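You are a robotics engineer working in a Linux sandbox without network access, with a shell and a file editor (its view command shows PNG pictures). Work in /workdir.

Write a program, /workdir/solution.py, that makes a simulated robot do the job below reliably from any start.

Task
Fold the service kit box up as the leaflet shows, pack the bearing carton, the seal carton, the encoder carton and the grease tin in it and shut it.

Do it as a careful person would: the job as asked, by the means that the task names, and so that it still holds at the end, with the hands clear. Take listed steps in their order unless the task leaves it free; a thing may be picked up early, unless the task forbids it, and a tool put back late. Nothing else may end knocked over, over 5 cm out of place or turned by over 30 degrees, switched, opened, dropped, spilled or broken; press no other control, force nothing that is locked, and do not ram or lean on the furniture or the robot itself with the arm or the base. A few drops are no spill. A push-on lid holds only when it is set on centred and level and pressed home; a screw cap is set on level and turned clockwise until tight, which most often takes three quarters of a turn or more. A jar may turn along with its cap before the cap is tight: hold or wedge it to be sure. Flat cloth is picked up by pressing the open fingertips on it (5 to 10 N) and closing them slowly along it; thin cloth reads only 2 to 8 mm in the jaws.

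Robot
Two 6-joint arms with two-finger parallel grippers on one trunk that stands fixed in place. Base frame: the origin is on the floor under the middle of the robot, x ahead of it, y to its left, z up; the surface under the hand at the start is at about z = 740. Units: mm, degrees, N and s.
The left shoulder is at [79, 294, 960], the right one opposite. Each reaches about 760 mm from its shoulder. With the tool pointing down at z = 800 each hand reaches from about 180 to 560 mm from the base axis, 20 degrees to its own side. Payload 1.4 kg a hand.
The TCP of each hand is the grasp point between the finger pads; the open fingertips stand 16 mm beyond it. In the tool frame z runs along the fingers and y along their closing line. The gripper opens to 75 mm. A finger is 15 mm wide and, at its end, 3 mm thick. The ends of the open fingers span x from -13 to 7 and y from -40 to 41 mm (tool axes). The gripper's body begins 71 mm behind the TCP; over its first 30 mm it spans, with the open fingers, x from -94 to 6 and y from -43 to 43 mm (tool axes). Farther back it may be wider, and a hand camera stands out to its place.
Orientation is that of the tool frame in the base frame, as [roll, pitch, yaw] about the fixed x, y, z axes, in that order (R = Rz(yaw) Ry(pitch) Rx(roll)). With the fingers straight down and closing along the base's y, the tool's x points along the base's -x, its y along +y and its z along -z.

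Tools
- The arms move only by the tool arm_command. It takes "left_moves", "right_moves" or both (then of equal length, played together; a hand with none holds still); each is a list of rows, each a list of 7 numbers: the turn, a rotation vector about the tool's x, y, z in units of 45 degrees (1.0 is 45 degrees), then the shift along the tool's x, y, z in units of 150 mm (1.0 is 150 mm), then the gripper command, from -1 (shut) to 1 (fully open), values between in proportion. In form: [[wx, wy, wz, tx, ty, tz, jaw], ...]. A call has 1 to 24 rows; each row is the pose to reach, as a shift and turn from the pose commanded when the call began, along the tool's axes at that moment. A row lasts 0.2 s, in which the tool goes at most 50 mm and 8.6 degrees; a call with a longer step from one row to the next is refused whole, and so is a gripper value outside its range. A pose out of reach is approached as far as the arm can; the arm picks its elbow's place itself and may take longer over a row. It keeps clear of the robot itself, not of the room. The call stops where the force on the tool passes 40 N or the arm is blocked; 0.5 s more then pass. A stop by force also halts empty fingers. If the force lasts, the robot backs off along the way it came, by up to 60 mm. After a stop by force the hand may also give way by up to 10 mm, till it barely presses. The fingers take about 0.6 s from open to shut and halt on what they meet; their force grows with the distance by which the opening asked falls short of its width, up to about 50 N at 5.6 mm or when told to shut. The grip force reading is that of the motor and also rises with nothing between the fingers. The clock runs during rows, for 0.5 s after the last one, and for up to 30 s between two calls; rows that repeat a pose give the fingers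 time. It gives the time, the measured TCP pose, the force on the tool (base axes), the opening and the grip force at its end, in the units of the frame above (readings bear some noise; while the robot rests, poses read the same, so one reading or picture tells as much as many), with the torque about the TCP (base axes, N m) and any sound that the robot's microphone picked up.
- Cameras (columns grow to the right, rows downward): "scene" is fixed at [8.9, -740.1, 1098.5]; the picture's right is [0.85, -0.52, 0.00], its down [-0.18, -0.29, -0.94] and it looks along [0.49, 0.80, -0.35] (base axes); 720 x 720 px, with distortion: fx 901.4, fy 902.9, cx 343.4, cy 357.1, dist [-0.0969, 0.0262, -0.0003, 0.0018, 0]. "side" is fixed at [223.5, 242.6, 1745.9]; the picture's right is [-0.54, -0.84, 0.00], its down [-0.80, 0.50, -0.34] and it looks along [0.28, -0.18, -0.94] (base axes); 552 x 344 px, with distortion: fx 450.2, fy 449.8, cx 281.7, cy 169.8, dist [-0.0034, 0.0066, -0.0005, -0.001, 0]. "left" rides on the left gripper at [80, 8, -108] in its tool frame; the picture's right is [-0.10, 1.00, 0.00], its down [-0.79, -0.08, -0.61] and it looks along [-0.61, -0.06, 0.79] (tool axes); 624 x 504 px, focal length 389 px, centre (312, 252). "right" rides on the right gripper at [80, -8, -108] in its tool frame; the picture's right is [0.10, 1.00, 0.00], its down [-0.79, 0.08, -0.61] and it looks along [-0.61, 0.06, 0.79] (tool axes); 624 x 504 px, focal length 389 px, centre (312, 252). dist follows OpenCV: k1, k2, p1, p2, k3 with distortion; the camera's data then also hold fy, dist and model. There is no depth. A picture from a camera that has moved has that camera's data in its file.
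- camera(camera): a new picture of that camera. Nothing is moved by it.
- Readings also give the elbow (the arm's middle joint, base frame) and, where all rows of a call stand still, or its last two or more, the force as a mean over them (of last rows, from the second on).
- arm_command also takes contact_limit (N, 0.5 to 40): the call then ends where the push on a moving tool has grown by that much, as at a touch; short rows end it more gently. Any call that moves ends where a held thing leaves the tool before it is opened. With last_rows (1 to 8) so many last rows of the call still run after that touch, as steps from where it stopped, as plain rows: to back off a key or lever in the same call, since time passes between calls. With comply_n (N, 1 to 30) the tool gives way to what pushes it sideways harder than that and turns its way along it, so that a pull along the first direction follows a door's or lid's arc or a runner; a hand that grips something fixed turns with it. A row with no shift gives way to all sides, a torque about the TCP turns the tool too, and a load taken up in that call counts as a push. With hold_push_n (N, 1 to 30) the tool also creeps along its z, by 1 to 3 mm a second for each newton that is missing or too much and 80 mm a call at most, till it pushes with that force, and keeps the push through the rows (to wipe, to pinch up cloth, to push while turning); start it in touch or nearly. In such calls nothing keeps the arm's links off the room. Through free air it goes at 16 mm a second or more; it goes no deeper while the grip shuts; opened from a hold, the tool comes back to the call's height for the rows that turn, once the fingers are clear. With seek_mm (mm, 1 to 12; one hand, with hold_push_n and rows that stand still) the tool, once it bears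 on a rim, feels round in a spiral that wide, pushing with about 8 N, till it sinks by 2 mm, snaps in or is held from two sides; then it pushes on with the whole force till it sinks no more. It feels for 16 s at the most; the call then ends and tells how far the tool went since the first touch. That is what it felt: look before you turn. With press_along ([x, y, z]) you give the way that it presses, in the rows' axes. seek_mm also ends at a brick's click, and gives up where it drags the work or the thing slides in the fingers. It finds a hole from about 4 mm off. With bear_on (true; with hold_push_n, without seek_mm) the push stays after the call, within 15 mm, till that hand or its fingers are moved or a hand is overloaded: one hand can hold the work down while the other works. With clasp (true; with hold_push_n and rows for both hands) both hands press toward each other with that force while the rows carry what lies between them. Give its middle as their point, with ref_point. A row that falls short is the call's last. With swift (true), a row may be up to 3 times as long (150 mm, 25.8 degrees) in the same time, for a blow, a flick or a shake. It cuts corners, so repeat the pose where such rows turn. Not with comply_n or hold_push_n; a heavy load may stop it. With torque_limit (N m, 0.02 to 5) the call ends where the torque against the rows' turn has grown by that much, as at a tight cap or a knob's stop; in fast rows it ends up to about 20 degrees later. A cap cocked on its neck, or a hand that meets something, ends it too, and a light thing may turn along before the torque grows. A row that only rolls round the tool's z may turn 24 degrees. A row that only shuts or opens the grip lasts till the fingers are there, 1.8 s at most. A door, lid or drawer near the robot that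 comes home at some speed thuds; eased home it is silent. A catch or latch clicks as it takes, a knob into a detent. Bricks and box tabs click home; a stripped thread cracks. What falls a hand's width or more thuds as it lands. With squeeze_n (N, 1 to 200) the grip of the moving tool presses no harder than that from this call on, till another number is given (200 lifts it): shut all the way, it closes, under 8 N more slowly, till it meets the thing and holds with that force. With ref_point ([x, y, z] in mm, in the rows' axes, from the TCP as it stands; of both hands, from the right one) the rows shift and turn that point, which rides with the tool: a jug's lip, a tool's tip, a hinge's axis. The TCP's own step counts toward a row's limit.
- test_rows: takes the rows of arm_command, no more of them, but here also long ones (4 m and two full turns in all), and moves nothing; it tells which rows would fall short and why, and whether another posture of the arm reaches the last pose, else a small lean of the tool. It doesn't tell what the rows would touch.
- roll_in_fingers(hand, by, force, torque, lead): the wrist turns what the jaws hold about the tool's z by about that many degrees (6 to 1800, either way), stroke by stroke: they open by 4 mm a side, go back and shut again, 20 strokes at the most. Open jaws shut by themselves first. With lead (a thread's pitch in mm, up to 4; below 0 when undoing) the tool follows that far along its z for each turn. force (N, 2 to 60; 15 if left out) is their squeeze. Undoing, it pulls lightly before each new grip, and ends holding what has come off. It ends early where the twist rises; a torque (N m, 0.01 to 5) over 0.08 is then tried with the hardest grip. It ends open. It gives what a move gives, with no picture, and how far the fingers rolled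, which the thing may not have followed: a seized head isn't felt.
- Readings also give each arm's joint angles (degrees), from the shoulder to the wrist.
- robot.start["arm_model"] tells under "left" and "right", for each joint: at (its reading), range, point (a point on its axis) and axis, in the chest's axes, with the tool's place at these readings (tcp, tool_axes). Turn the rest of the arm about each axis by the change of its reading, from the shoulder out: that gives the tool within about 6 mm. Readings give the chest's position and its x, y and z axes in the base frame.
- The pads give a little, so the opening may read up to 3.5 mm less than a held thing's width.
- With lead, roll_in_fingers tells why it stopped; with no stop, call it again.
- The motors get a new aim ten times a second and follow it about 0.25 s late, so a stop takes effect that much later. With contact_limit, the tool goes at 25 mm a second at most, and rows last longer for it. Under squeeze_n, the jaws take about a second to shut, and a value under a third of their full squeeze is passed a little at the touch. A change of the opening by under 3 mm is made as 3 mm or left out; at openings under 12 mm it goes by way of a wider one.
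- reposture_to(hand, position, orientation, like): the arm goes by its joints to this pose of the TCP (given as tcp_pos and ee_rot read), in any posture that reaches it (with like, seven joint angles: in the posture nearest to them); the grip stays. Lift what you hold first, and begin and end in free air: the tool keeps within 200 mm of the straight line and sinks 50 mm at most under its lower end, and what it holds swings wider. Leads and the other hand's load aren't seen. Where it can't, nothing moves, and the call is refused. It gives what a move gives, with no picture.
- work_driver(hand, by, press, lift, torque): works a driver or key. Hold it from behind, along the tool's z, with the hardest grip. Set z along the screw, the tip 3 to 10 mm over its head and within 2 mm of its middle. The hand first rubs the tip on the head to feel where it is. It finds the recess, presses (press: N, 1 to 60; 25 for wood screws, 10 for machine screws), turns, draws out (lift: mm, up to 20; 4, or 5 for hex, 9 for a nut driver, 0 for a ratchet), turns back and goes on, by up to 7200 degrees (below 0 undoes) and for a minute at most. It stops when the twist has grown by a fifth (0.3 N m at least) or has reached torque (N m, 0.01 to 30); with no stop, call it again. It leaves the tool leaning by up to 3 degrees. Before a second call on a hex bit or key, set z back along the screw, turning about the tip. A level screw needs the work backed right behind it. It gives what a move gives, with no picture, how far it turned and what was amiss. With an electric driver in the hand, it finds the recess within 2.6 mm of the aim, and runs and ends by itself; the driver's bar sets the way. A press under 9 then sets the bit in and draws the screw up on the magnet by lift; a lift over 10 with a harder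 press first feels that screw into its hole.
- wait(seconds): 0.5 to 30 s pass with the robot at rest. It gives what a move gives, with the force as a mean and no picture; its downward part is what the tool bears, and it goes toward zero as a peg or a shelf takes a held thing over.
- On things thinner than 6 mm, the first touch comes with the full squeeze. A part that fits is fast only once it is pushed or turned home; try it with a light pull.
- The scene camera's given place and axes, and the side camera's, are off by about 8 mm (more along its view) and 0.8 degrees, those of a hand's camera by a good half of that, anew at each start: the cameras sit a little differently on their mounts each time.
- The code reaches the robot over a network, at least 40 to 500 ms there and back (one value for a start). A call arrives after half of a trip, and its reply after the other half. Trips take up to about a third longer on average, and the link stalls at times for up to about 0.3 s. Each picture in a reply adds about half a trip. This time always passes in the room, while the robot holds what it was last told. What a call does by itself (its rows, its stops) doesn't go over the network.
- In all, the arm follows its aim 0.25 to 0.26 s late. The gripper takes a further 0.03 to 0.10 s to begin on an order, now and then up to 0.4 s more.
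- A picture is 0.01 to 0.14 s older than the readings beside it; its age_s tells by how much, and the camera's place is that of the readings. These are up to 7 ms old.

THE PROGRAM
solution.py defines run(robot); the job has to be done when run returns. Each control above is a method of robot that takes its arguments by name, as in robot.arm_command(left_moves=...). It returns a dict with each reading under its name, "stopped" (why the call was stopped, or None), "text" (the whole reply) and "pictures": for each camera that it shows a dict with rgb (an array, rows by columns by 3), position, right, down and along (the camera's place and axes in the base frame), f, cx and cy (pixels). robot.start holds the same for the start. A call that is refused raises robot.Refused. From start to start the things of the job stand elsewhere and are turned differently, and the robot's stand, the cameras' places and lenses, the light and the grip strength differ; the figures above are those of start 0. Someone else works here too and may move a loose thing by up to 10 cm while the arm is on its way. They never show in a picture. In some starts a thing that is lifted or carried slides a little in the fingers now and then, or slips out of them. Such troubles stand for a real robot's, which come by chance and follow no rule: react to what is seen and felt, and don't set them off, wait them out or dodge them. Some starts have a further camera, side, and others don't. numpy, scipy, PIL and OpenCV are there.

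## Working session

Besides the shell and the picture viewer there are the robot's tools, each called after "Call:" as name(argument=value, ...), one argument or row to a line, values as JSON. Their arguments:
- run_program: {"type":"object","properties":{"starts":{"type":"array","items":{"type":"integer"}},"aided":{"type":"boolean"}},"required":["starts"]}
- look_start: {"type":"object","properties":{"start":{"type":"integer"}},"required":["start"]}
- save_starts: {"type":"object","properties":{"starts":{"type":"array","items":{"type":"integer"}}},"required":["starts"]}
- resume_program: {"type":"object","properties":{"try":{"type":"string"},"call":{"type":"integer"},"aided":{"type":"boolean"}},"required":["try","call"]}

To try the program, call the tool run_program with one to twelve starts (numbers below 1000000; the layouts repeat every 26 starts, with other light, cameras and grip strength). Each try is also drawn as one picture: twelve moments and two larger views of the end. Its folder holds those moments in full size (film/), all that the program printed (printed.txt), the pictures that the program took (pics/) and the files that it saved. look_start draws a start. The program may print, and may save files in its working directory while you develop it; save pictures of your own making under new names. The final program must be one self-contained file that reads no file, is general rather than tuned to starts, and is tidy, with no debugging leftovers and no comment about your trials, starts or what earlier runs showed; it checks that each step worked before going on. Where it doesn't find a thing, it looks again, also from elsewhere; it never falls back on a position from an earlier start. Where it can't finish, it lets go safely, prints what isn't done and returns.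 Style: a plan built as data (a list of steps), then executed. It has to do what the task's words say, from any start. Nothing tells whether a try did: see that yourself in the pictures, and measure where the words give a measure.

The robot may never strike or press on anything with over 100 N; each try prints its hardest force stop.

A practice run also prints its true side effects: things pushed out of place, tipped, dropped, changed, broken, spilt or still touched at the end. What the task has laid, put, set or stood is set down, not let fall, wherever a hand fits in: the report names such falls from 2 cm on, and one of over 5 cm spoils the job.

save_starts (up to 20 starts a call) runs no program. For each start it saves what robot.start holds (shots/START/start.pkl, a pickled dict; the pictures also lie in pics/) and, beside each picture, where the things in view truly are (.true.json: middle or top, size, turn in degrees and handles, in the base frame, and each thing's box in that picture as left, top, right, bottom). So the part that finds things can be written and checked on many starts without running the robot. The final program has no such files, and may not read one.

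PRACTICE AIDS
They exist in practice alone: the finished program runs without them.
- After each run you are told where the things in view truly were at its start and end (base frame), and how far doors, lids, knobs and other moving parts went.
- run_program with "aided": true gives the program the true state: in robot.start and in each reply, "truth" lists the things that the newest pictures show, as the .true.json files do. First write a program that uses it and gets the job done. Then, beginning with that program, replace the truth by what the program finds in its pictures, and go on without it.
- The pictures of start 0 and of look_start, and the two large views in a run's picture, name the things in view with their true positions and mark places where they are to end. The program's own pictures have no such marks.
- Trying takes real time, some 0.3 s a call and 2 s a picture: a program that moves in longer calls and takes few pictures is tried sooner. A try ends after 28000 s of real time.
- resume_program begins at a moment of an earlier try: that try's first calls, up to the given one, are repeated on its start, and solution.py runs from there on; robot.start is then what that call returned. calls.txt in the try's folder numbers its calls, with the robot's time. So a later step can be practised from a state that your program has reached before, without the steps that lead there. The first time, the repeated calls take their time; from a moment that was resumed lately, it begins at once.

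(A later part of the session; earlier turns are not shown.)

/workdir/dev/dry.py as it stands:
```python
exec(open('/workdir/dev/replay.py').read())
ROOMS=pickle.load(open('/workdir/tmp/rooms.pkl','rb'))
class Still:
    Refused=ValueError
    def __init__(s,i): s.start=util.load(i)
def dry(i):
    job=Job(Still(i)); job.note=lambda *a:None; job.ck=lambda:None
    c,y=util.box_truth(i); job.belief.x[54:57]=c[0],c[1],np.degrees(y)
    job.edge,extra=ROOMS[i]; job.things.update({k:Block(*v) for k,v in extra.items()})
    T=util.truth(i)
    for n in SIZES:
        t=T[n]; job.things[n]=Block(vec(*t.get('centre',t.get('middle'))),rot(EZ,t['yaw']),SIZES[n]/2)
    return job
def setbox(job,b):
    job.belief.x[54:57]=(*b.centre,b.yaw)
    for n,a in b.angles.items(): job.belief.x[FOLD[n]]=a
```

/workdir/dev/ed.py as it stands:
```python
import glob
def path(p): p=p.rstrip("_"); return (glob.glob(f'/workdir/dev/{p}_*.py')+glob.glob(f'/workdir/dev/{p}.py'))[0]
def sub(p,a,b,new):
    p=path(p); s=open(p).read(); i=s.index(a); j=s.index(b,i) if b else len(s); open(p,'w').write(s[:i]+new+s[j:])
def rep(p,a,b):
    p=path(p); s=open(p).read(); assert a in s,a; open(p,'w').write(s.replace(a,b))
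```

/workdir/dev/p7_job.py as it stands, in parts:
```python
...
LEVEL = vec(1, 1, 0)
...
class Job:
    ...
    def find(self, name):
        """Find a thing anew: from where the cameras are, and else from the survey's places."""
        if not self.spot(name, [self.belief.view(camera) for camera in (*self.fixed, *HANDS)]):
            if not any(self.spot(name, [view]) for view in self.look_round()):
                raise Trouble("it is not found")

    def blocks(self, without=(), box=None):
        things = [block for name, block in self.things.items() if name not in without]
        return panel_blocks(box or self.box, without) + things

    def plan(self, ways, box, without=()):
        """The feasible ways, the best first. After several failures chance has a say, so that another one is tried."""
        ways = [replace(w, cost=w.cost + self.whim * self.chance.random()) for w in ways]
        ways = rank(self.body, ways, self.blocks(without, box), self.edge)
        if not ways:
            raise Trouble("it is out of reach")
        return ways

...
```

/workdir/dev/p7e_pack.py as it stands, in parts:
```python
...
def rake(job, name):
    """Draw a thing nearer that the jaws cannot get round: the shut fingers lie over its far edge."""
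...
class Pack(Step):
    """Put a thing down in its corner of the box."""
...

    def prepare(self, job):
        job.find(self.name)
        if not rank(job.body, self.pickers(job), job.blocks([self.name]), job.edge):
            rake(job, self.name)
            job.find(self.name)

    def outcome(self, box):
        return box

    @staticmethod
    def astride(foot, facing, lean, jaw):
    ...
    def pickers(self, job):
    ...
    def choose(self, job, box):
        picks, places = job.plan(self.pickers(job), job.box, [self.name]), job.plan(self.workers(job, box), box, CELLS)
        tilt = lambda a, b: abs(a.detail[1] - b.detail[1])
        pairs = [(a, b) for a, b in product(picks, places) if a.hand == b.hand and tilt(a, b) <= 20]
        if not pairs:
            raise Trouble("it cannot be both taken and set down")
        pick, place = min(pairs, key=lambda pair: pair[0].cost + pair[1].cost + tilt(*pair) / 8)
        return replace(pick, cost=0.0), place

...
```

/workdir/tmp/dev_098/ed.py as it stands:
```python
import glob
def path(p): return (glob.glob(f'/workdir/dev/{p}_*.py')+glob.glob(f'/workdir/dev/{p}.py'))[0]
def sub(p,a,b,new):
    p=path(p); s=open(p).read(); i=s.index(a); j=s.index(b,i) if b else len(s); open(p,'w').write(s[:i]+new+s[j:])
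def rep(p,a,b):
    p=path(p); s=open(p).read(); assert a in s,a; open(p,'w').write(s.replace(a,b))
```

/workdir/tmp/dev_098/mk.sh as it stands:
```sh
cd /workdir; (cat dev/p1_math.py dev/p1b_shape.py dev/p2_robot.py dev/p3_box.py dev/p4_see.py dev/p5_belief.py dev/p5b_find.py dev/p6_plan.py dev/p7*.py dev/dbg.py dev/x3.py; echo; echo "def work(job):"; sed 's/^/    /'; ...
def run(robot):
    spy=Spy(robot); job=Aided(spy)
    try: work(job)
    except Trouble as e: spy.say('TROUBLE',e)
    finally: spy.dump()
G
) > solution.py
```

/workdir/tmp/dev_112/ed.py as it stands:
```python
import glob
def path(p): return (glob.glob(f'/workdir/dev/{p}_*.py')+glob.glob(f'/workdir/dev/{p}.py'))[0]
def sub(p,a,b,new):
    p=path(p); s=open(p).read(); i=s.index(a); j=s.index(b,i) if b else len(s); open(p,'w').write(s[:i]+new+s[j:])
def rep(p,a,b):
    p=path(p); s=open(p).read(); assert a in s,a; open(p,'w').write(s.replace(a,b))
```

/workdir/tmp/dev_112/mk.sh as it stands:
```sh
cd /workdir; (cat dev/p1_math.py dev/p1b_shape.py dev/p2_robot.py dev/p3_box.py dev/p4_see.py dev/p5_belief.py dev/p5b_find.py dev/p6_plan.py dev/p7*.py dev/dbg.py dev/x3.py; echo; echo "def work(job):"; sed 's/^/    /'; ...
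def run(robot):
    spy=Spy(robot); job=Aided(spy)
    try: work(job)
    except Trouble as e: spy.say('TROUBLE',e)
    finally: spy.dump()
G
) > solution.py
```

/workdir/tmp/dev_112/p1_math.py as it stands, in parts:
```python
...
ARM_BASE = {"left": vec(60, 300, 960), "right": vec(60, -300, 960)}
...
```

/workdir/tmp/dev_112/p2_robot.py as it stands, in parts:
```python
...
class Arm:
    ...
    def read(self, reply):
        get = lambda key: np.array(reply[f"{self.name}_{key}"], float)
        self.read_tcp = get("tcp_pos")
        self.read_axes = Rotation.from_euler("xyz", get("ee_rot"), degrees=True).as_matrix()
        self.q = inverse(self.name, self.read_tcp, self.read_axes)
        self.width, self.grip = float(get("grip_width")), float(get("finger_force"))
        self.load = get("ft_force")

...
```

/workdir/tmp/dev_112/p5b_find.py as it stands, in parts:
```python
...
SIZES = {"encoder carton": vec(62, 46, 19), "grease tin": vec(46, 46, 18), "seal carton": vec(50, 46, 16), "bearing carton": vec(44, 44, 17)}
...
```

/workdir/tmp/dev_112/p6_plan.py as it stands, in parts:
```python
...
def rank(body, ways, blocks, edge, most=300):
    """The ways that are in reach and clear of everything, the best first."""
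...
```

```bash
cd /workdir; cat > tmp/e2.py <<'E'
from ed import *
sub('p7e','    def prepare(self, job):','    def outcome','''    def prepare(self, job):
        job.find(self.name)
        for _ in range(3):
            far = min(np.linalg.norm((job.things[self.name].centre - base) * LEVEL) for base in ARM_BASE.values()) > 620
            if not far or any(w.cost < 5 for w in rank(job.body, self.pickers(job), job.blocks([self.name]), job.edge)):
                break
            rake(job, self.name)
            job.find(self.name)

''')
rep('p7e','job.plan(self.pickers(job), job.box, [self.name])','job.plan(self.pickers(job), box, [self.name])')
E
cd dev; PYTHONPATH=. python3 ../tmp/e2.py; cd ..; cat > tmp/t9.py <<'E'
exec(open('/workdir/dev/dry.py').read())
for i in range(26):
    job=dry(i); out=[]
    for n in SIZES:
        r=rank(job.body,Pack(n).pickers(job),[b for k,b in job.things.items() if k!=n],job.edge)
        out.append(round(float(r[0].cost),1) if r else None)
    print(i,out,end='; ')
E
python3 tmp/t9.py; bash dev/mk.sh < tmp/full.txt; python3 -c "import solution"; cp -r dev tmp/dev_116
```

```text
0 [0.1, 1.0, 0.1, 0.1]; 1 [0.1, 0.2, 0.1, 0.2]; 2 [0.1, 0.4, 0.5, 0.1]; 3 [0.5, 0.1, 0.1, 0.7]; 4 [0.1, 0.4, 0.4, 0.1]; 5 [0.2, 0.1, 0.4, 0.6]; 6 [0.1, 0.1, 0.1, 0.2]; 7 [0.1, 0.1, 0.4, 0.1]; 8 [0.1, 0.6, 0.1, 0.1]; 9 [0.3, 0.2, 0.1, 0.1]; 10 [0.4, 0.1, 0.5, 0.9]; 11 [0.1, 0.1, 0.2, 0.1]; 12 [0.2, 0.1, 0.1, 0.7]; 13 [0.2, 0.1, 1.7, 0.4]; 14 [0.2, 0.1, None, 0.2]; 15 [0.1, 0.2, 0.1, 0.2]; 16 [0.1, 0.1, 0.2, 0.1]; 17 [0.3, 0.2, 0.1, 0.1]; 18 [0.2, 0.1, 0.5, 0.1]; 19 [0.3, 0.1, 0.4, 0.1]; 20 [0.1, 0.2, 0.2, 0.3]; 21 [1.0, 0.1, 0.2, 0.2]; 22 [0.6, 0.1, 0.1, 0.1]; 23 [0.1, 0.4, 0.1, 0.1]; 24 [0.2, 0.2, 0.1, 0.4]; 25 [0.4, 0.1, 1.0, 0.1]; 
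```

Call:
run_program(
  starts=[1,3,6,7,8,9,10,11,12,13,14,15],
  aided=true,
)

```text
start 1: the program ran to its end; ended at 1819 s after 982 calls; force stops 1, the hardest at 42 N; side effects: none; picture: runs/116_start1/film.png
truly, at the start (base frame, mm): service kit box middle [367.0, -51.0, 741.0], turned 17.0 degrees; bearing carton middle [413.0, -451.0, 748.0], turned -45.0 degrees; service kit box inside top [367.0, -49.0, 743.0], turned 17.0 degrees; seal carton middle [423.0, -371.0, 748.0], turned 164.0 degrees; encoder carton middle [377.0, 376.0, 749.0], turned -57.0 degrees; grease tin middle [490.0, 183.0, 749.0], turned 72.0 degrees; service kit box left front ear middle [286.0, -188.0, 741.0], turned to -0.0 degrees (shut 90.0, open 0.0); service kit box left side middle [254.0, -85.0, 741.0], turned to 0.0 degrees (shut 90.0, open 0.0); service kit box front wall middle [399.0, -154.0, 741.0], turned to -0.0 degrees (shut 90.0, open 0.0); service kit box wall top middle [408.0, -183.0, 741.0], turned to -0.0 degrees (shut 90.0, open 0.0); service kit box inner wall middle [416.0, -211.0, 741.0], turned to -0.0 degrees (shut 90.0, open 0.0); service kit box lid flap middle [277.0, 245.0, 741.0], turned to 0.0 degrees (shut 90.0, open 0.0); service kit box left back ear middle [223.0, 18.0, 741.0], turned to 0.0 degrees (shut 90.0, open 0.0); service kit box back wall middle [336.0, 53.0, 741.0], turned to -0.0 degrees (shut 90.0, open 0.0); service kit box right front ear middle [512.0, -119.0, 741.0], turned to -0.0 degrees (shut 90.0, open 0.0); service kit box right side middle [480.0, -16.0, 741.0], turned to 0.0 degrees (shut 90.0, open 0.0)
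truly, at the end (base frame, mm): service kit box middle [334.0, -45.0, 741.0], turned -1.0 degrees; bearing carton middle [291.0, -79.0, 751.0], turned 90.0 degrees; service kit box inside top [334.0, -43.0, 743.0], turned -1.0 degrees; seal carton middle [368.0, -78.0, 751.0], turned 179.0 degrees; encoder carton middle [298.0, -8.0, 752.0], turned -1.0 degrees; grease tin middle [374.0, -5.0, 752.0], turned 7.0 degrees; service kit box wall top middle [333.0, -123.0, 795.0], turned to 84.0 degrees (shut 90.0, open 0.0); service kit box front wall middle [333.0, -126.0, 768.0], turned to 89.5 degrees (shut 90.0, open 0.0); service kit box inner wall middle [333.0, -119.0, 769.0], turned to 95.2 degrees (shut 90.0, open 0.0); service kit box lid flap middle [333.0, -115.0, 768.0], turned to 85.7 degrees (shut 90.0, open 0.0); service kit box back wall middle [336.0, 38.0, 768.0], turned to 87.7 degrees (shut 90.0, open 0.0); service kit box lid middle [335.0, -37.0, 792.0], turned to 94.1 degrees (shut 90.0, open 0.0); service kit box left back ear middle [273.0, 35.0, 768.0], turned to 89.5 degrees (shut 90.0, open 0.0); service kit box right back ear middle [398.0, 33.0, 768.0], turned to 89.5 degrees (shut 90.0, open 0.0); service kit box left lid wing middle [248.0, -39.0, 772.0], turned to 91.5 degrees (shut 90.0, open 0.0); service kit box right lid wing middle [421.0, -42.0, 772.0], turned to 90.5 degrees (shut 90.0, open 0.0)
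truly, parts that move: service kit box left front ear turns from 90 (shut) to 0 (open) degrees: -0 at the start, -46 to 157.2 on the way, 89.6 at the end; service kit box left side turns from 90 (shut) to 0 (open) degrees: 0 at the start, 0 to 151.9 on the way, 89 at the end; service kit box front wall turns from 90 (shut) to 0 (open) degrees: -0 at the start, -0.3 to 90.3 on the way, 89.5 at the end; service kit box wall top turns from 90 (shut) to 0 (open) degrees: -0 at the start, -0.7 to 92.3 on the way, 84 at the end; service kit box inner wall turns from 90 (shut) to 0 (open) degrees: -0 at the start, -1.1 to 110.1 on the way, 95.2 at the end; service kit box lid flap turns from 90 (shut) to 0 (open) degrees: 0 at the start, 0 to 121.9 on the way, 85.7 at the end; service kit box left back ear turns from 90 (shut) to 0 (open) degrees: 0 at the start, -46 to 155.6 on the way, 89.5 at the end; service kit box back wall turns from 90 (shut) to 0 (open) degrees: -0 at the start, -2.1 to 90.5 on the way, 87.7 at the end
pinch wing+: the left hand does not get to its place
raise back: the left arm was stopped on its way

start 3: the program ran to its end; ended at 812 s after 389 calls; force stops 0; side effects: none; picture: runs/116_start3/film.png
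truly, at the start (base frame, mm): service kit box middle [396.0, -126.0, 741.0], turned -21.0 degrees; bearing carton middle [249.0, -349.0, 748.0], turned 89.0 degrees; service kit box inside top [397.0, -125.0, 743.0], turned -21.0 degrees; seal carton middle [406.0, -490.0, 748.0], turned 38.0 degrees; encoder carton middle [607.0, 362.0, 749.0], turned 141.0 degrees; grease tin middle [323.0, 404.0, 749.0], turned -61.0 degrees; service kit box front wall middle [357.0, -227.0, 741.0], turned to -0.0 degrees (shut 90.0, open 0.0); service kit box wall top middle [346.0, -255.0, 741.0], turned to -0.0 degrees (shut 90.0, open 0.0); service kit box inner wall middle [335.0, -282.0, 741.0], turned to -0.0 degrees (shut 90.0, open 0.0); service kit box right front ear middle [467.0, -270.0, 741.0], turned to -0.0 degrees (shut 90.0, open 0.0); service kit box left front ear middle [247.0, -183.0, 741.0], turned to -0.0 degrees (shut 90.0, open 0.0); service kit box left back ear middle [325.0, 17.0, 741.0], turned to 0.0 degrees (shut 90.0, open 0.0); service kit box right side middle [506.0, -169.0, 741.0], turned to 0.0 degrees (shut 90.0, open 0.0); service kit box left side middle [286.0, -83.0, 741.0], turned to 0.0 degrees (shut 90.0, open 0.0); service kit box left lid wing middle [374.0, 113.0, 741.0], turned to 0.0 degrees (shut 90.0, open 0.0); service kit box back wall middle [436.0, -26.0, 741.0], turned to -0.0 degrees (shut 90.0, open 0.0)
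truly, at the end (base frame, mm): service kit box middle [349.0, 38.0, 742.0], turned -15.0 degrees; bearing carton middle [249.0, -349.0, 748.0], turned 89.0 degrees; service kit box inside top [350.0, 40.0, 743.0], turned -15.0 degrees; seal carton middle [406.0, -490.0, 748.0], turned 38.0 degrees; encoder carton middle [607.0, 362.0, 749.0], turned 141.0 degrees; grease tin middle [323.0, 404.0, 749.0], turned -61.0 degrees; service kit box left back ear middle [305.0, 131.0, 772.0], turned to 88.6 degrees (shut 90.0, open 0.0); service kit box back wall middle [377.0, 143.0, 742.0], turned to 0.1 degrees (shut 90.0, open 0.0); service kit box inner wall middle [307.0, -124.0, 742.0], turned to -0.7 degrees (shut 90.0, open 0.0); service kit box right back ear middle [433.0, 98.0, 772.0], turned to 89.0 degrees (shut 90.0, open 0.0); service kit box left side middle [257.0, 62.0, 768.0], turned to 82.1 degrees (shut 90.0, open 0.0); service kit box wall top middle [314.0, -95.0, 742.0], turned to -0.6 degrees (shut 90.0, open 0.0); service kit box front wall middle [322.0, -67.0, 742.0], turned to 0.7 degrees (shut 90.0, open 0.0); service kit box right side middle [441.0, 14.0, 768.0], turned to 82.4 degrees (shut 90.0, open 0.0); service kit box left front ear middle [265.0, -22.0, 772.0], turned to 88.2 degrees (shut 90.0, open 0.0); service kit box right front ear middle [393.0, -55.0, 772.0], turned to 87.9 degrees (shut 90.0, open 0.0)
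truly, parts that move: service kit box front wall turns from 90 (shut) to 0 (open) degrees: -0 at the start, -0.7 to 1 on the way, 0.7 at the end; service kit box wall top turns from 90 (shut) to 0 (open) degrees: -0 at the start, -0.8 to 0.5 on the way, -0.6 at the end; service kit box inner wall turns from 90 (shut) to 0 (open) degrees: -0 at the start, -0.9 to 0.5 on the way, -0.7 at the end; service kit box right front ear turns from 90 (shut) to 0 (open) degrees: -0 at the start, -15.9 to 157 on the way, 87.9 at the end; service kit box left front ear turns from 90 (shut) to 0 (open) degrees: -0 at the start, -22.3 to 155.8 on the way, 88.2 at the end; service kit box left back ear turns from 90 (shut) to 0 (open) degrees: 0 at the start, -13.2 to 156.1 on the way, 88.6 at the end; service kit box right side turns from 90 (shut) to 0 (open) degrees: 0 at the start, 0 to 142.1 on the way, 82.4 at the end; service kit box left side turns from 90 (shut) to 0 (open) degrees: 0 at the start, 0 to 145.2 on the way, 82.1 at the end

start 6: the program ran to its end; ended at 1702 s after 818 calls; force stops 0; side effects: none; picture: runs/116_start6/film.png
truly, at the start (base frame, mm): service kit box middle [410.0, -35.0, 741.0], turned -154.0 degrees; bearing carton middle [491.0, -432.0, 748.0], turned -66.0 degrees; service kit box inside top [411.0, -36.0, 743.0], turned -154.0 degrees; seal carton middle [299.0, -423.0, 748.0], turned 83.0 degrees; encoder carton middle [438.0, 250.0, 749.0], turned -35.0 degrees; grease tin middle [317.0, 313.0, 749.0], turned -168.0 degrees; service kit box inner wall middle [338.0, 117.0, 741.0], turned to -0.0 degrees (shut 90.0, open 0.0); service kit box wall top middle [351.0, 90.0, 741.0], turned to -0.0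 degrees (shut 90.0, open 0.0); service kit box front wall middle [364.0, 63.0, 741.0], turned to -0.0 degrees (shut 90.0, open 0.0); service kit box right front ear middle [258.0, 11.0, 741.0], turned to -0.0 degrees (shut 90.0, open 0.0); service kit box left front ear middle [470.0, 113.0, 741.0], turned to -0.0 degrees (shut 90.0, open 0.0); service kit box right back ear middle [351.0, -183.0, 741.0], turned to 0.0 degrees (shut 90.0, open 0.0); service kit box right side middle [304.0, -86.0, 741.0], turned to 0.0 degrees (shut 90.0, open 0.0); service kit box right lid wing middle [406.0, -275.0, 741.0], turned to 0.0 degrees (shut 90.0, open 0.0); service kit box left side middle [517.0, 17.0, 741.0], turned to 0.0 degrees (shut 90.0, open 0.0); service kit box back wall middle [457.0, -132.0, 741.0], turned to -0.0 degrees (shut 90.0, open 0.0)
truly, at the end (base frame, mm): service kit box middle [393.0, -34.0, 741.0], turned 170.0 degrees; bearing carton middle [491.0, -432.0, 748.0], turned -66.0 degrees; service kit box inside top [393.0, -36.0, 743.0], turned 170.0 degrees; seal carton middle [280.0, -431.0, 748.0], turned 106.0 degrees; encoder carton middle [438.0, 250.0, 749.0], turned -35.0 degrees; grease tin middle [317.0, 313.0, 749.0], turned -168.0 degrees; service kit box wall top middle [407.0, 43.0, 795.0], turned to 85.9 degrees (shut 90.0, open 0.0); service kit box left back ear middle [441.0, -123.0, 768.0], turned to 88.3 degrees (shut 90.0, open 0.0); service kit box left lid wing middle [442.0, -256.0, 784.0], turned to 91.7 degrees (shut 90.0, open 0.0); service kit box right back ear middle [319.0, -103.0, 767.0], turned to 86.4 degrees (shut 90.0, open 0.0); service kit box back wall middle [375.0, -141.0, 747.0], turned to 11.4 degrees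 (shut 90.0, open 0.0); service kit box front wall middle [408.0, 46.0, 768.0], turned to 89.5 degrees (shut 90.0, open 0.0); service kit box inner wall middle [406.0, 39.0, 769.0], turned to 93.3 degrees (shut 90.0, open 0.0); service kit box lid middle [357.0, -241.0, 764.0], turned to -2.7 degrees (shut 90.0, open 0.0); service kit box right front ear middle [346.0, 53.0, 767.0], turned to 89.6 degrees (shut 90.0, open 0.0); service kit box left side middle [484.0, -50.0, 768.0], turned to 89.8 degrees (shut 90.0, open 0.0)
truly, parts that move: service kit box inner wall turns from 90 (shut) to 0 (open) degrees: -0 at the start, -1.6 to 110.2 on the way, 93.3 at the end; service kit box wall top turns from 90 (shut) to 0 (open) degrees: -0 at the start, -0.3 to 90.3 on the way, 85.9 at the end; service kit box front wall turns from 90 (shut) to 0 (open) degrees: -0 at the start, -0.6 to 90.7 on the way, 89.5 at the end; service kit box right front ear turns from 90 (shut) to 0 (open) degrees: -0 at the start, -24.4 to 156.6 on the way, 89.6 at the end; service kit box left front ear turns from 90 (shut) to 0 (open) degrees: -0 at the start, -24.2 to 156.3 on the way, 89.6 at the end; service kit box right back ear turns from 90 (shut) to 0 (open) degrees: 0 at the start, -24.4 to 155.3 on the way, 86.4 at the end; service kit box right side turns from 90 (shut) to 0 (open) degrees: 0 at the start, 0 to 145.7 on the way, 91.2 at the end; service kit box right lid wing turns from 90 (shut) to 0 (open) degrees: 0 at the start, 0 to 160.9 on the way, 88.8 at the end
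pinch wing-: the right hand does not get to its place
raise back: the box is not where it was
raise back: it is out of reach
raise back: it is out of reach
raise back: it is out of reach
raise back: it is out of reach
raise back: it is out of reach

start 7: the program ran to its end; ended at 1694 s after 916 calls; force stops 0; side effects: none; picture: runs/116_start7/film.png
truly, at the start (base frame, mm): service kit box middle [390.0, -52.0, 741.0], turned 167.0 degrees; bearing carton middle [421.0, -436.0, 748.0], turned 13.0 degrees; service kit box inside top [390.0, -53.0, 743.0], turned 167.0 degrees; seal carton middle [554.0, -277.0, 748.0], turned -106.0 degrees; encoder carton middle [367.0, 255.0, 749.0], turned 65.0 degrees; grease tin middle [455.0, 322.0, 749.0], turned -138.0 degrees; service kit box right front ear middle [299.0, 80.0, 741.0], turned to -0.0 degrees (shut 90.0, open 0.0); service kit box right back ear middle [251.0, -130.0, 741.0], turned to 0.0 degrees (shut 90.0, open 0.0); service kit box back wall middle [366.0, -157.0, 741.0], turned to -0.0 degrees (shut 90.0, open 0.0); service kit box wall top middle [421.0, 83.0, 741.0], turned to -0.0 degrees (shut 90.0, open 0.0); service kit box inner wall middle [428.0, 112.0, 741.0], turned to -0.0 degrees (shut 90.0, open 0.0); service kit box front wall middle [415.0, 54.0, 741.0], turned to -0.0 degrees (shut 90.0, open 0.0); service kit box right side middle [275.0, -25.0, 741.0], turned to -0.0 degrees (shut 90.0, open 0.0); service kit box right lid wing middle [237.0, -237.0, 741.0], turned to 0.0 degrees (shut 90.0, open 0.0); service kit box lid middle [343.0, -258.0, 741.0], turned to 0.0 degrees (shut 90.0, open 0.0); service kit box left back ear middle [481.0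, -183.0, 741.0], turned to 0.0 degrees (shut 90.0, open 0.0)
truly, at the end (base frame, mm): service kit box middle [520.0, 18.0, 741.0], turned 153.0 degrees; bearing carton middle [574.0, 31.0, 751.0], turned 153.0 degrees; service kit box inside top [519.0, 17.0, 743.0], turned 153.0 degrees; seal carton middle [494.0, 61.0, 751.0], turned -117.0 degrees; encoder carton middle [539.0, -26.0, 752.0], turned -28.0 degrees; grease tin middle [461.0, 324.0, 763.0], turned -130.0 degrees; service kit box lid flap middle [407.0, -200.0, 866.0], turned to 60.4 degrees (shut 90.0, open 0.0); service kit box right lid wing middle [358.0, -102.0, 812.0], turned to 85.6 degrees (shut 90.0, open 0.0); service kit box lid middle [432.0, -153.0, 794.0], turned to 38.8 degrees (shut 90.0, open 0.0); service kit box left lid wing middle [513.0, -183.0, 812.0], turned to 92.7 degrees (shut 90.0, open 0.0); service kit box right side middle [438.0, 61.0, 768.0], turned to 88.5 degrees (shut 90.0, open 0.0); service kit box right front ear middle [500.0, 117.0, 769.0], turned to 89.9 degrees (shut 90.0, open 0.0); service kit box right back ear middle [428.0, -23.0, 769.0], turned to 88.7 degrees (shut 90.0, open 0.0); service kit box wall top middle [556.0, 88.0, 795.0], turned to 78.7 degrees (shut 90.0, open 0.0); service kit box back wall middle [470.0, -78.0, 743.0], turned to 2.3 degrees (shut 90.0, open 0.0); service kit box left back ear middle [540.0, -81.0, 769.0], turned to 88.6 degrees (shut 90.0, open 0.0)
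truly, parts that move: service kit box right front ear turns from 90 (shut) to 0 (open) degrees: -0 at the start, -41.8 to 156.8 on the way, 89.9 at the end; service kit box right back ear turns from 90 (shut) to 0 (open) degrees: 0 at the start, -37 to 156.5 on the way, 88.7 at the end; service kit box back wall turns from 90 (shut) to 0 (open) degrees: -0 at the start, -0.7 to 17.3 on the way, 2.3 at the end; service kit box wall top turns from 90 (shut) to 0 (open) degrees: -0 at the start, -1 to 91.2 on the way, 78.7 at the end; service kit box inner wall turns from 90 (shut) to 0 (open) degrees: -0 at the start, -0.9 to 109.6 on the way, 100.4 at the end; service kit box front wall turns from 90 (shut) to 0 (open) degrees: -0 at the start, -0.7 to 90.8 on the way, 89.6 at the end; service kit box right side turns from 90 (shut) to 0 (open) degrees: -0 at the start, -0 to 150.4 on the way, 88.5 at the end; service kit box right lid wing turns from 90 (shut) to 0 (open) degrees: 0 at the start, 0 to 158.2 on the way, 85.6 at the end
pack grease tin: stopped in row 3 (left hand): the held thing left the tool; the commanded pose is now the measured one
pack grease tin: it is not where it was
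pack grease tin: it is not where it was
pack grease tin: the fingers did not close on it
pack grease tin: it is not found
pack grease tin: it is not found

start 8: the program ran to its end; ended at 2740 s after 1548 calls; force stops 0; side effects: sk box lid is still touched; picture: runs/116_start8/film.png
truly, at the start (base frame, mm): service kit box middle [389.0, -81.0, 741.0], turned 13.0 degrees; bearing carton middle [468.0, -325.0, 748.0], turned -98.0 degrees; service kit box inside top [389.0, -80.0, 743.0], turned 13.0 degrees; seal carton middle [383.0, -419.0, 748.0], turned -50.0 degrees; encoder carton middle [424.0, 321.0, 749.0], turned -75.0 degrees; grease tin middle [627.0, 139.0, 749.0], turned -59.0 degrees; service kit box lid middle [342.0, 125.0, 741.0], turned to -0.0 degrees (shut 90.0, open 0.0); service kit box left lid wing middle [237.0, 104.0, 741.0], turned to 0.0 degrees (shut 90.0, open 0.0); service kit box back wall middle [365.0, 24.0, 741.0], turned to -0.0 degrees (shut 90.0, open 0.0); service kit box lid flap middle [320.0, 220.0, 741.0], turned to 0.0 degrees (shut 90.0, open 0.0); service kit box left back ear middle [250.0, -3.0, 741.0], turned to 0.0 degrees (shut 90.0, open 0.0); service kit box right lid wing middle [446.0, 152.0, 741.0], turned to 0.0 degrees (shut 90.0, open 0.0); service kit box right back ear middle [480.0, 50.0, 741.0], turned to 0.0 degrees (shut 90.0, open 0.0); service kit box left front ear middle [299.0, -213.0, 741.0], turned to -0.0 degrees (shut 90.0, open 0.0); service kit box wall top middle [421.0, -216.0, 741.0], turned to -0.0 degrees (shut 90.0, open 0.0); service kit box inner wall middle [427.0, -245.0, 741.0], turned to -0.0 degrees (shut 90.0, open 0.0)
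truly, at the end (base frame, mm): service kit box middle [494.0, -218.0, 741.0], turned -7.0 degrees; bearing carton middle [444.0, -253.0, 751.0], turned 81.0 degrees; service kit box inside top [495.0, -216.0, 743.0], turned -7.0 degrees; seal carton middle [527.0, -252.0, 751.0], turned -8.0 degrees; encoder carton middle [457.0, -176.0, 752.0], turned -14.0 degrees; grease tin middle [540.0, -185.0, 752.0], turned -36.0 degrees; service kit box wall top middle [484.0, -296.0, 795.0], turned to 79.1 degrees (shut 90.0, open 0.0); service kit box front wall middle [484.0, -299.0, 768.0], turned to 89.6 degrees (shut 90.0, open 0.0); service kit box inner wall middle [485.0, -292.0, 770.0], turned to 100.0 degrees (shut 90.0, open 0.0); service kit box lid middle [505.0, -134.0, 857.0], turned to 54.1 degrees (shut 90.0, open 0.0); service kit box back wall middle [507.0, -122.0, 764.0], turned to 56.3 degrees (shut 90.0, open 0.0); service kit box left back ear middle [444.0, -132.0, 767.0], turned to 88.6 degrees (shut 90.0, open 0.0); service kit box left lid wing middle [416.0, -143.0, 853.0], turned to 89.5 degrees (shut 90.0, open 0.0); service kit box right back ear middle [566.0, -148.0, 767.0], turned to 88.6 degrees (shut 90.0, open 0.0); service kit box right lid wing middle [589.0, -166.0, 853.0], turned to 89.5 degrees (shut 90.0, open 0.0); service kit box lid flap middle [499.0, -182.0, 930.0], turned to 68.1 degrees (shut 90.0, open 0.0)
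truly, parts that move: service kit box lid turns from 90 (shut) to 0 (open) degrees: -0 at the start, -1.5 to 85.5 on the way, 54.1 at the end; service kit box left lid wing turns from 90 (shut) to 0 (open) degrees: 0 at the start, 0 to 169.9 on the way, 89.5 at the end; service kit box back wall turns from 90 (shut) to 0 (open) degrees: -0 at the start, -1.4 to 90.5 on the way, 56.3 at the end; service kit box lid flap turns from 90 (shut) to 0 (open) degrees: 0 at the start, 0 to 125.9 on the way, 68.1 at the end; service kit box left back ear turns from 90 (shut) to 0 (open) degrees: 0 at the start, -17.9 to 156 on the way, 88.6 at the end; service kit box right lid wing turns from 90 (shut) to 0 (open) degrees: 0 at the start, 0 to 170.2 on the way, 89.5 at the end; service kit box right back ear turns from 90 (shut) to 0 (open) degrees: 0 at the start, -16.7 to 155.3 on the way, 88.6 at the end; service kit box left front ear turns from 90 (shut) to 0 (open) degrees: -0 at the start, -17.9 to 156.3 on the way, 89.6 at the end
pinch wing-: the box is not where it was
pack bearing carton: it is not where it was
pack bearing carton: it is not where it was
pack encoder carton: it is not where it was
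pack encoder carton: it is not seen in the box
shut lid: the box does not look as it should
shut lid: the box does not look as it should
shut lid: the box does not look as it should
shut lid: it is not seen in the box
pack encoder carton: it is out of reach
pack grease tin: it is out of reach
shut lid: the box does not look as it should
shut lid: it is out of reach
shut lid: the box does not look as it should

start 9: the program ran to its end; ended at 969 s after 473 calls; force stops 0; side effects: none; picture: runs/116_start9/film.png
truly, at the start (base frame, mm): service kit box middle [335.0, 64.0, 741.0], turned -9.0 degrees; bearing carton middle [356.0, -274.0, 748.0], turned 72.0 degrees; service kit box inside top [335.0, 65.0, 743.0], turned -9.0 degrees; seal carton middle [432.0, -197.0, 748.0], turned 49.0 degrees; encoder carton middle [557.0, 419.0, 749.0], turned -131.0 degrees; grease tin middle [493.0, 567.0, 749.0], turned 145.0 degrees; service kit box front wall middle [318.0, -43.0, 741.0], turned to -0.0 degrees (shut 90.0, open 0.0); service kit box wall top middle [313.0, -73.0, 741.0], turned to -0.0 degrees (shut 90.0, open 0.0); service kit box left front ear middle [201.0, -24.0, 741.0], turned to -0.0 degrees (shut 90.0, open 0.0); service kit box inner wall middle [309.0, -102.0, 741.0], turned to -0.0 degrees (shut 90.0, open 0.0); service kit box left side middle [218.0, 82.0, 741.0], turned to -0.0 degrees (shut 90.0, open 0.0); service kit box lid middle [368.0, 272.0, 741.0], turned to 0.0 degrees (shut 90.0, open 0.0); service kit box right front ear middle [435.0, -61.0, 741.0], turned to -0.0 degrees (shut 90.0, open 0.0); service kit box left lid wing middle [262.0, 293.0, 741.0], turned to 0.0 degrees (shut 90.0,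 open 0.0); service kit box back wall middle [352.0, 171.0, 741.0], turned to -0.0 degrees (shut 90.0, open 0.0); service kit box left back ear middle [235.0, 188.0, 741.0], turned to 0.0 degrees (shut 90.0, open 0.0)
truly, at the end (base frame, mm): service kit box middle [366.0, 80.0, 741.0], turned -15.0 degrees; bearing carton middle [356.0, -274.0, 748.0], turned 72.0 degrees; service kit box inside top [367.0, 82.0, 743.0], turned -15.0 degrees; seal carton middle [540.0, -218.0, 748.0], turned 64.0 degrees; encoder carton middle [557.0, 419.0, 749.0], turned -131.0 degrees; grease tin middle [493.0, 567.0, 749.0], turned 145.0 degrees; service kit box left back ear middle [325.0, 173.0, 770.0], turned to 88.6 degrees (shut 90.0, open 0.0); service kit box left side middle [276.0, 105.0, 768.0], turned to 85.1 degrees (shut 90.0, open 0.0); service kit box inner wall middle [322.0, -81.0, 742.0], turned to 0.1 degrees (shut 90.0, open 0.0); service kit box right back ear middle [450.0, 139.0, 771.0], turned to 88.4 degrees (shut 90.0, open 0.0); service kit box back wall middle [395.0, 185.0, 742.0], turned to 0.1 degrees (shut 90.0, open 0.0); service kit box wall top middle [329.0, -53.0, 742.0], turned to -0.0 degrees (shut 90.0, open 0.0); service kit box front wall middle [337.0, -24.0, 742.0], turned to 0.1 degrees (shut 90.0, open 0.0); service kit box right side middle [457.0, 55.0, 768.0], turned to 82.9 degrees (shut 90.0, open 0.0); service kit box left front ear middle [283.0, 21.0, 770.0], turned to 88.9 degrees (shut 90.0, open 0.0); service kit box right front ear middle [408.0, -13.0, 771.0], turned to 88.8 degrees (shut 90.0, open 0.0)
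truly, parts that move: service kit box front wall turns from 90 (shut) to 0 (open) degrees: -0 at the start, -1.6 to 1 on the way, 0.1 at the end; service kit box wall top turns from 90 (shut) to 0 (open) degrees: -0 at the start, -0.4 to 0.7 on the way, -0 at the end; service kit box left front ear turns from 90 (shut) to 0 (open) degrees: -0 at the start, -72.2 to 156.4 on the way, 88.9 at the end; service kit box inner wall turns from 90 (shut) to 0 (open) degrees: -0 at the start, -0.3 to 1.1 on the way, 0.1 at the end; service kit box left side turns from 90 (shut) to 0 (open) degrees: -0 at the start, -0 to 159.6 on the way, 85.1 at the end; service kit box lid turns from 90 (shut) to 0 (open) degrees: 0 at the start, -0.4 to 0.7 on the way, 0 at the end; service kit box right front ear turns from 90 (shut) to 0 (open) degrees: -0 at the start, -20 to 156.3 on the way, 88.8 at the end; service kit box left lid wing turns from 90 (shut) to 0 (open) degrees: 0 at the start, 0 to 0.8 on the way, 0.5 at the end

start 10: the program ran to its end; ended at 962 s after 439 calls; force stops 1, the hardest at 40 N; side effects: none; picture: runs/116_start10/film.png
truly, at the start (base frame, mm): service kit box middle [391.0, 46.0, 741.0], turned -156.0 degrees; bearing carton middle [677.0, -140.0, 748.0], turned 113.0 degrees; service kit box inside top [392.0, 44.0, 743.0], turned -156.0 degrees; seal carton middle [285.0, -174.0, 748.0], turned -100.0 degrees; encoder carton middle [573.0, 440.0, 749.0], turned -153.0 degrees; grease tin middle [453.0, 411.0, 749.0], turned 47.0 degrees; service kit box right side middle [283.0, -1.0, 741.0], turned to 0.0 degrees (shut 90.0, open 0.0); service kit box right back ear middle [326.0, -100.0, 741.0], turned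 to 0.0 degrees (shut 90.0, open 0.0); service kit box right front ear middle [240.0, 97.0, 741.0], turned to -0.0 degrees (shut 90.0, open 0.0); service kit box back wall middle [434.0, -53.0, 741.0], turned to -0.0 degrees (shut 90.0, open 0.0); service kit box right lid wing middle [378.0, -194.0, 741.0], turned to 0.0 degrees (shut 90.0, open 0.0); service kit box front wall middle [348.0, 145.0, 741.0], turned to -0.0 degrees (shut 90.0, open 0.0); service kit box wall top middle [336.0, 173.0, 741.0], turned to -0.0 degrees (shut 90.0, open 0.0); service kit box lid middle [475.0, -148.0, 741.0], turned to 0.0 degrees (shut 90.0, open 0.0); service kit box inner wall middle [324.0, 200.0, 741.0], turned to -0.0 degrees (shut 90.0, open 0.0); service kit box left side middle [499.0, 93.0, 741.0], turned to 0.0 degrees (shut 90.0, open 0.0)
truly, at the end (base frame, mm): service kit box middle [401.0, -42.0, 741.0], turned -166.0 degrees; bearing carton middle [677.0, -140.0, 748.0], turned 113.0 degrees; service kit box inside top [402.0, -43.0, 743.0], turned -166.0 degrees; seal carton middle [285.0, -174.0, 748.0], turned -100.0 degrees; encoder carton middle [573.0, 440.0, 749.0], turned -153.0 degrees; grease tin middle [453.0, 411.0, 749.0], turned 47.0 degrees; service kit box right back ear middle [351.0, -136.0, 776.0], turned to 89.0 degrees (shut 90.0, open 0.0); service kit box right side middle [305.0, -66.0, 767.0], turned to 71.9 degrees (shut 90.0, open 0.0); service kit box inner wall middle [361.0, 121.0, 742.0], turned to -0.5 degrees (shut 90.0, open 0.0); service kit box wall top middle [368.0, 92.0, 742.0], turned to -0.5 degrees (shut 90.0, open 0.0); service kit box left back ear middle [481.0, -104.0, 768.0], turned to 88.0 degrees (shut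 90.0, open 0.0); service kit box right front ear middle [312.0, 19.0, 776.0], turned to 84.8 degrees (shut 90.0, open 0.0); service kit box back wall middle [428.0, -147.0, 742.0], turned to 0.1 degrees (shut 90.0, open 0.0); service kit box front wall middle [375.0, 63.0, 742.0], turned to 0.5 degrees (shut 90.0, open 0.0); service kit box left side middle [490.0, -20.0, 768.0], turned to 90.3 degrees (shut 90.0, open 0.0); service kit box left front ear middle [442.0, 50.0, 768.0], turned to 88.7 degrees (shut 90.0, open 0.0)
truly, parts that move: service kit box right side turns from 90 (shut) to 0 (open) degrees: 0 at the start, 0 to 146 on the way, 71.9 at the end; service kit box right back ear turns from 90 (shut) to 0 (open) degrees: 0 at the start, -25.1 to 156.7 on the way, 89 at the end; service kit box right front ear turns from 90 (shut) to 0 (open) degrees: -0 at the start, -25.2 to 156.9 on the way, 84.8 at the end; service kit box back wall turns from 90 (shut) to 0 (open) degrees: -0 at the start, -3.1 to 1 on the way, 0.1 at the end; service kit box right lid wing turns from 90 (shut) to 0 (open) degrees: 0 at the start, 0 to 0.2 on the way, 0.2 at the end; service kit box front wall turns from 90 (shut) to 0 (open) degrees: -0 at the start, -0.4 to 0.9 on the way, 0.5 at the end; service kit box wall top turns from 90 (shut) to 0 (open) degrees: -0 at the start, -0.8 to 0.3 on the way, -0.5 at the end; service kit box lid turns from 90 (shut) to 0 (open) degrees: 0 at the start, -0.2 to 2.4 on the way, -0.1 at the end

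start 11: the program ran to its end; ended at 1892 s after 1014 calls; force stops 2, the hardest at 41 N; side effects: none; picture: runs/116_start11/film.png
truly, at the start (base frame, mm): service kit box middle [451.0, 18.0, 741.0], turned 0.0 degrees; bearing carton middle [354.0, -257.0, 748.0], turned -87.0 degrees; service kit box inside top [451.0, 19.0, 743.0], turned 0.0 degrees; seal carton middle [552.0, -266.0, 748.0], turned 50.0 degrees; encoder carton middle [383.0, 513.0, 749.0], turned 98.0 degrees; grease tin middle [322.0, 405.0, 749.0], turned 153.0 degrees; service kit box left lid wing middle [342.0, 231.0, 741.0], turned to 0.0 degrees (shut 90.0, open 0.0); service kit box lid middle [449.0, 229.0, 741.0], turned to 0.0 degrees (shut 90.0, open 0.0); service kit box left back ear middle [332.0, 124.0, 741.0], turned to 0.0 degrees (shut 90.0, open 0.0); service kit box back wall middle [450.0, 126.0, 741.0], turned to -0.0 degrees (shut 90.0, open 0.0); service kit box lid flap middle [449.0, 327.0, 741.0], turned to 0.0 degrees (shut 90.0, open 0.0); service kit box left front ear middle [334.0, -91.0, 741.0], turned to -0.0 degrees (shut 90.0, open 0.0); service kit box left side middle [333.0, 17.0, 741.0], turned to 0.0 degrees (shut 90.0, open 0.0); service kit box right lid wing middle [557.0, 233.0, 741.0], turned to 0.0 degrees (shut 90.0, open 0.0); service kit box right back ear middle [568.0, 126.0, 741.0], turned to 0.0 degrees (shut 90.0, open 0.0); service kit box front wall middle [452.0, -91.0, 741.0], turned to -0.0 degrees (shut 90.0, open 0.0)
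truly, at the end (base frame, mm): service kit box middle [440.0, -83.0, 741.0], turned -2.0 degrees; bearing carton middle [399.0, -114.0, 751.0], turned -92.0 degrees; service kit box inside top [440.0, -81.0, 743.0], turned -2.0 degrees; seal carton middle [475.0, -114.0, 751.0], turned 178.0 degrees; encoder carton middle [407.0, -43.0, 752.0], turned -91.0 degrees; grease tin middle [489.0, -42.0, 752.0], turned 61.0 degrees; service kit box wall top middle [437.0, -161.0, 795.0], turned to 78.4 degrees (shut 90.0, open 0.0); service kit box front wall middle [437.0, -164.0, 768.0], turned to 89.6 degrees (shut 90.0, open 0.0); service kit box inner wall middle [437.0, -157.0, 770.0], turned to 100.6 degrees (shut 90.0, open 0.0); service kit box lid flap middle [437.0, -153.0, 767.0], turned to 85.5 degrees (shut 90.0, open 0.0); service kit box back wall middle [443.0, 0.0, 768.0], turned to 87.8 degrees (shut 90.0, open 0.0); service kit box lid middle [440.0, -76.0, 792.0], turned to 94.3 degrees (shut 90.0, open 0.0); service kit box left lid wing middle [354.0, -75.0, 771.0], turned to 92.2 degrees (shut 90.0, open 0.0); service kit box right lid wing middle [526.0, -81.0, 771.0], turned to 92.2 degrees (shut 90.0, open 0.0); service kit box left side middle [349.0, -79.0, 768.0], turned to 90.4 degrees (shut 90.0, open 0.0); service kit box right side middle [532.0, -86.0, 768.0], turned to 89.7 degrees (shut 90.0, open 0.0)
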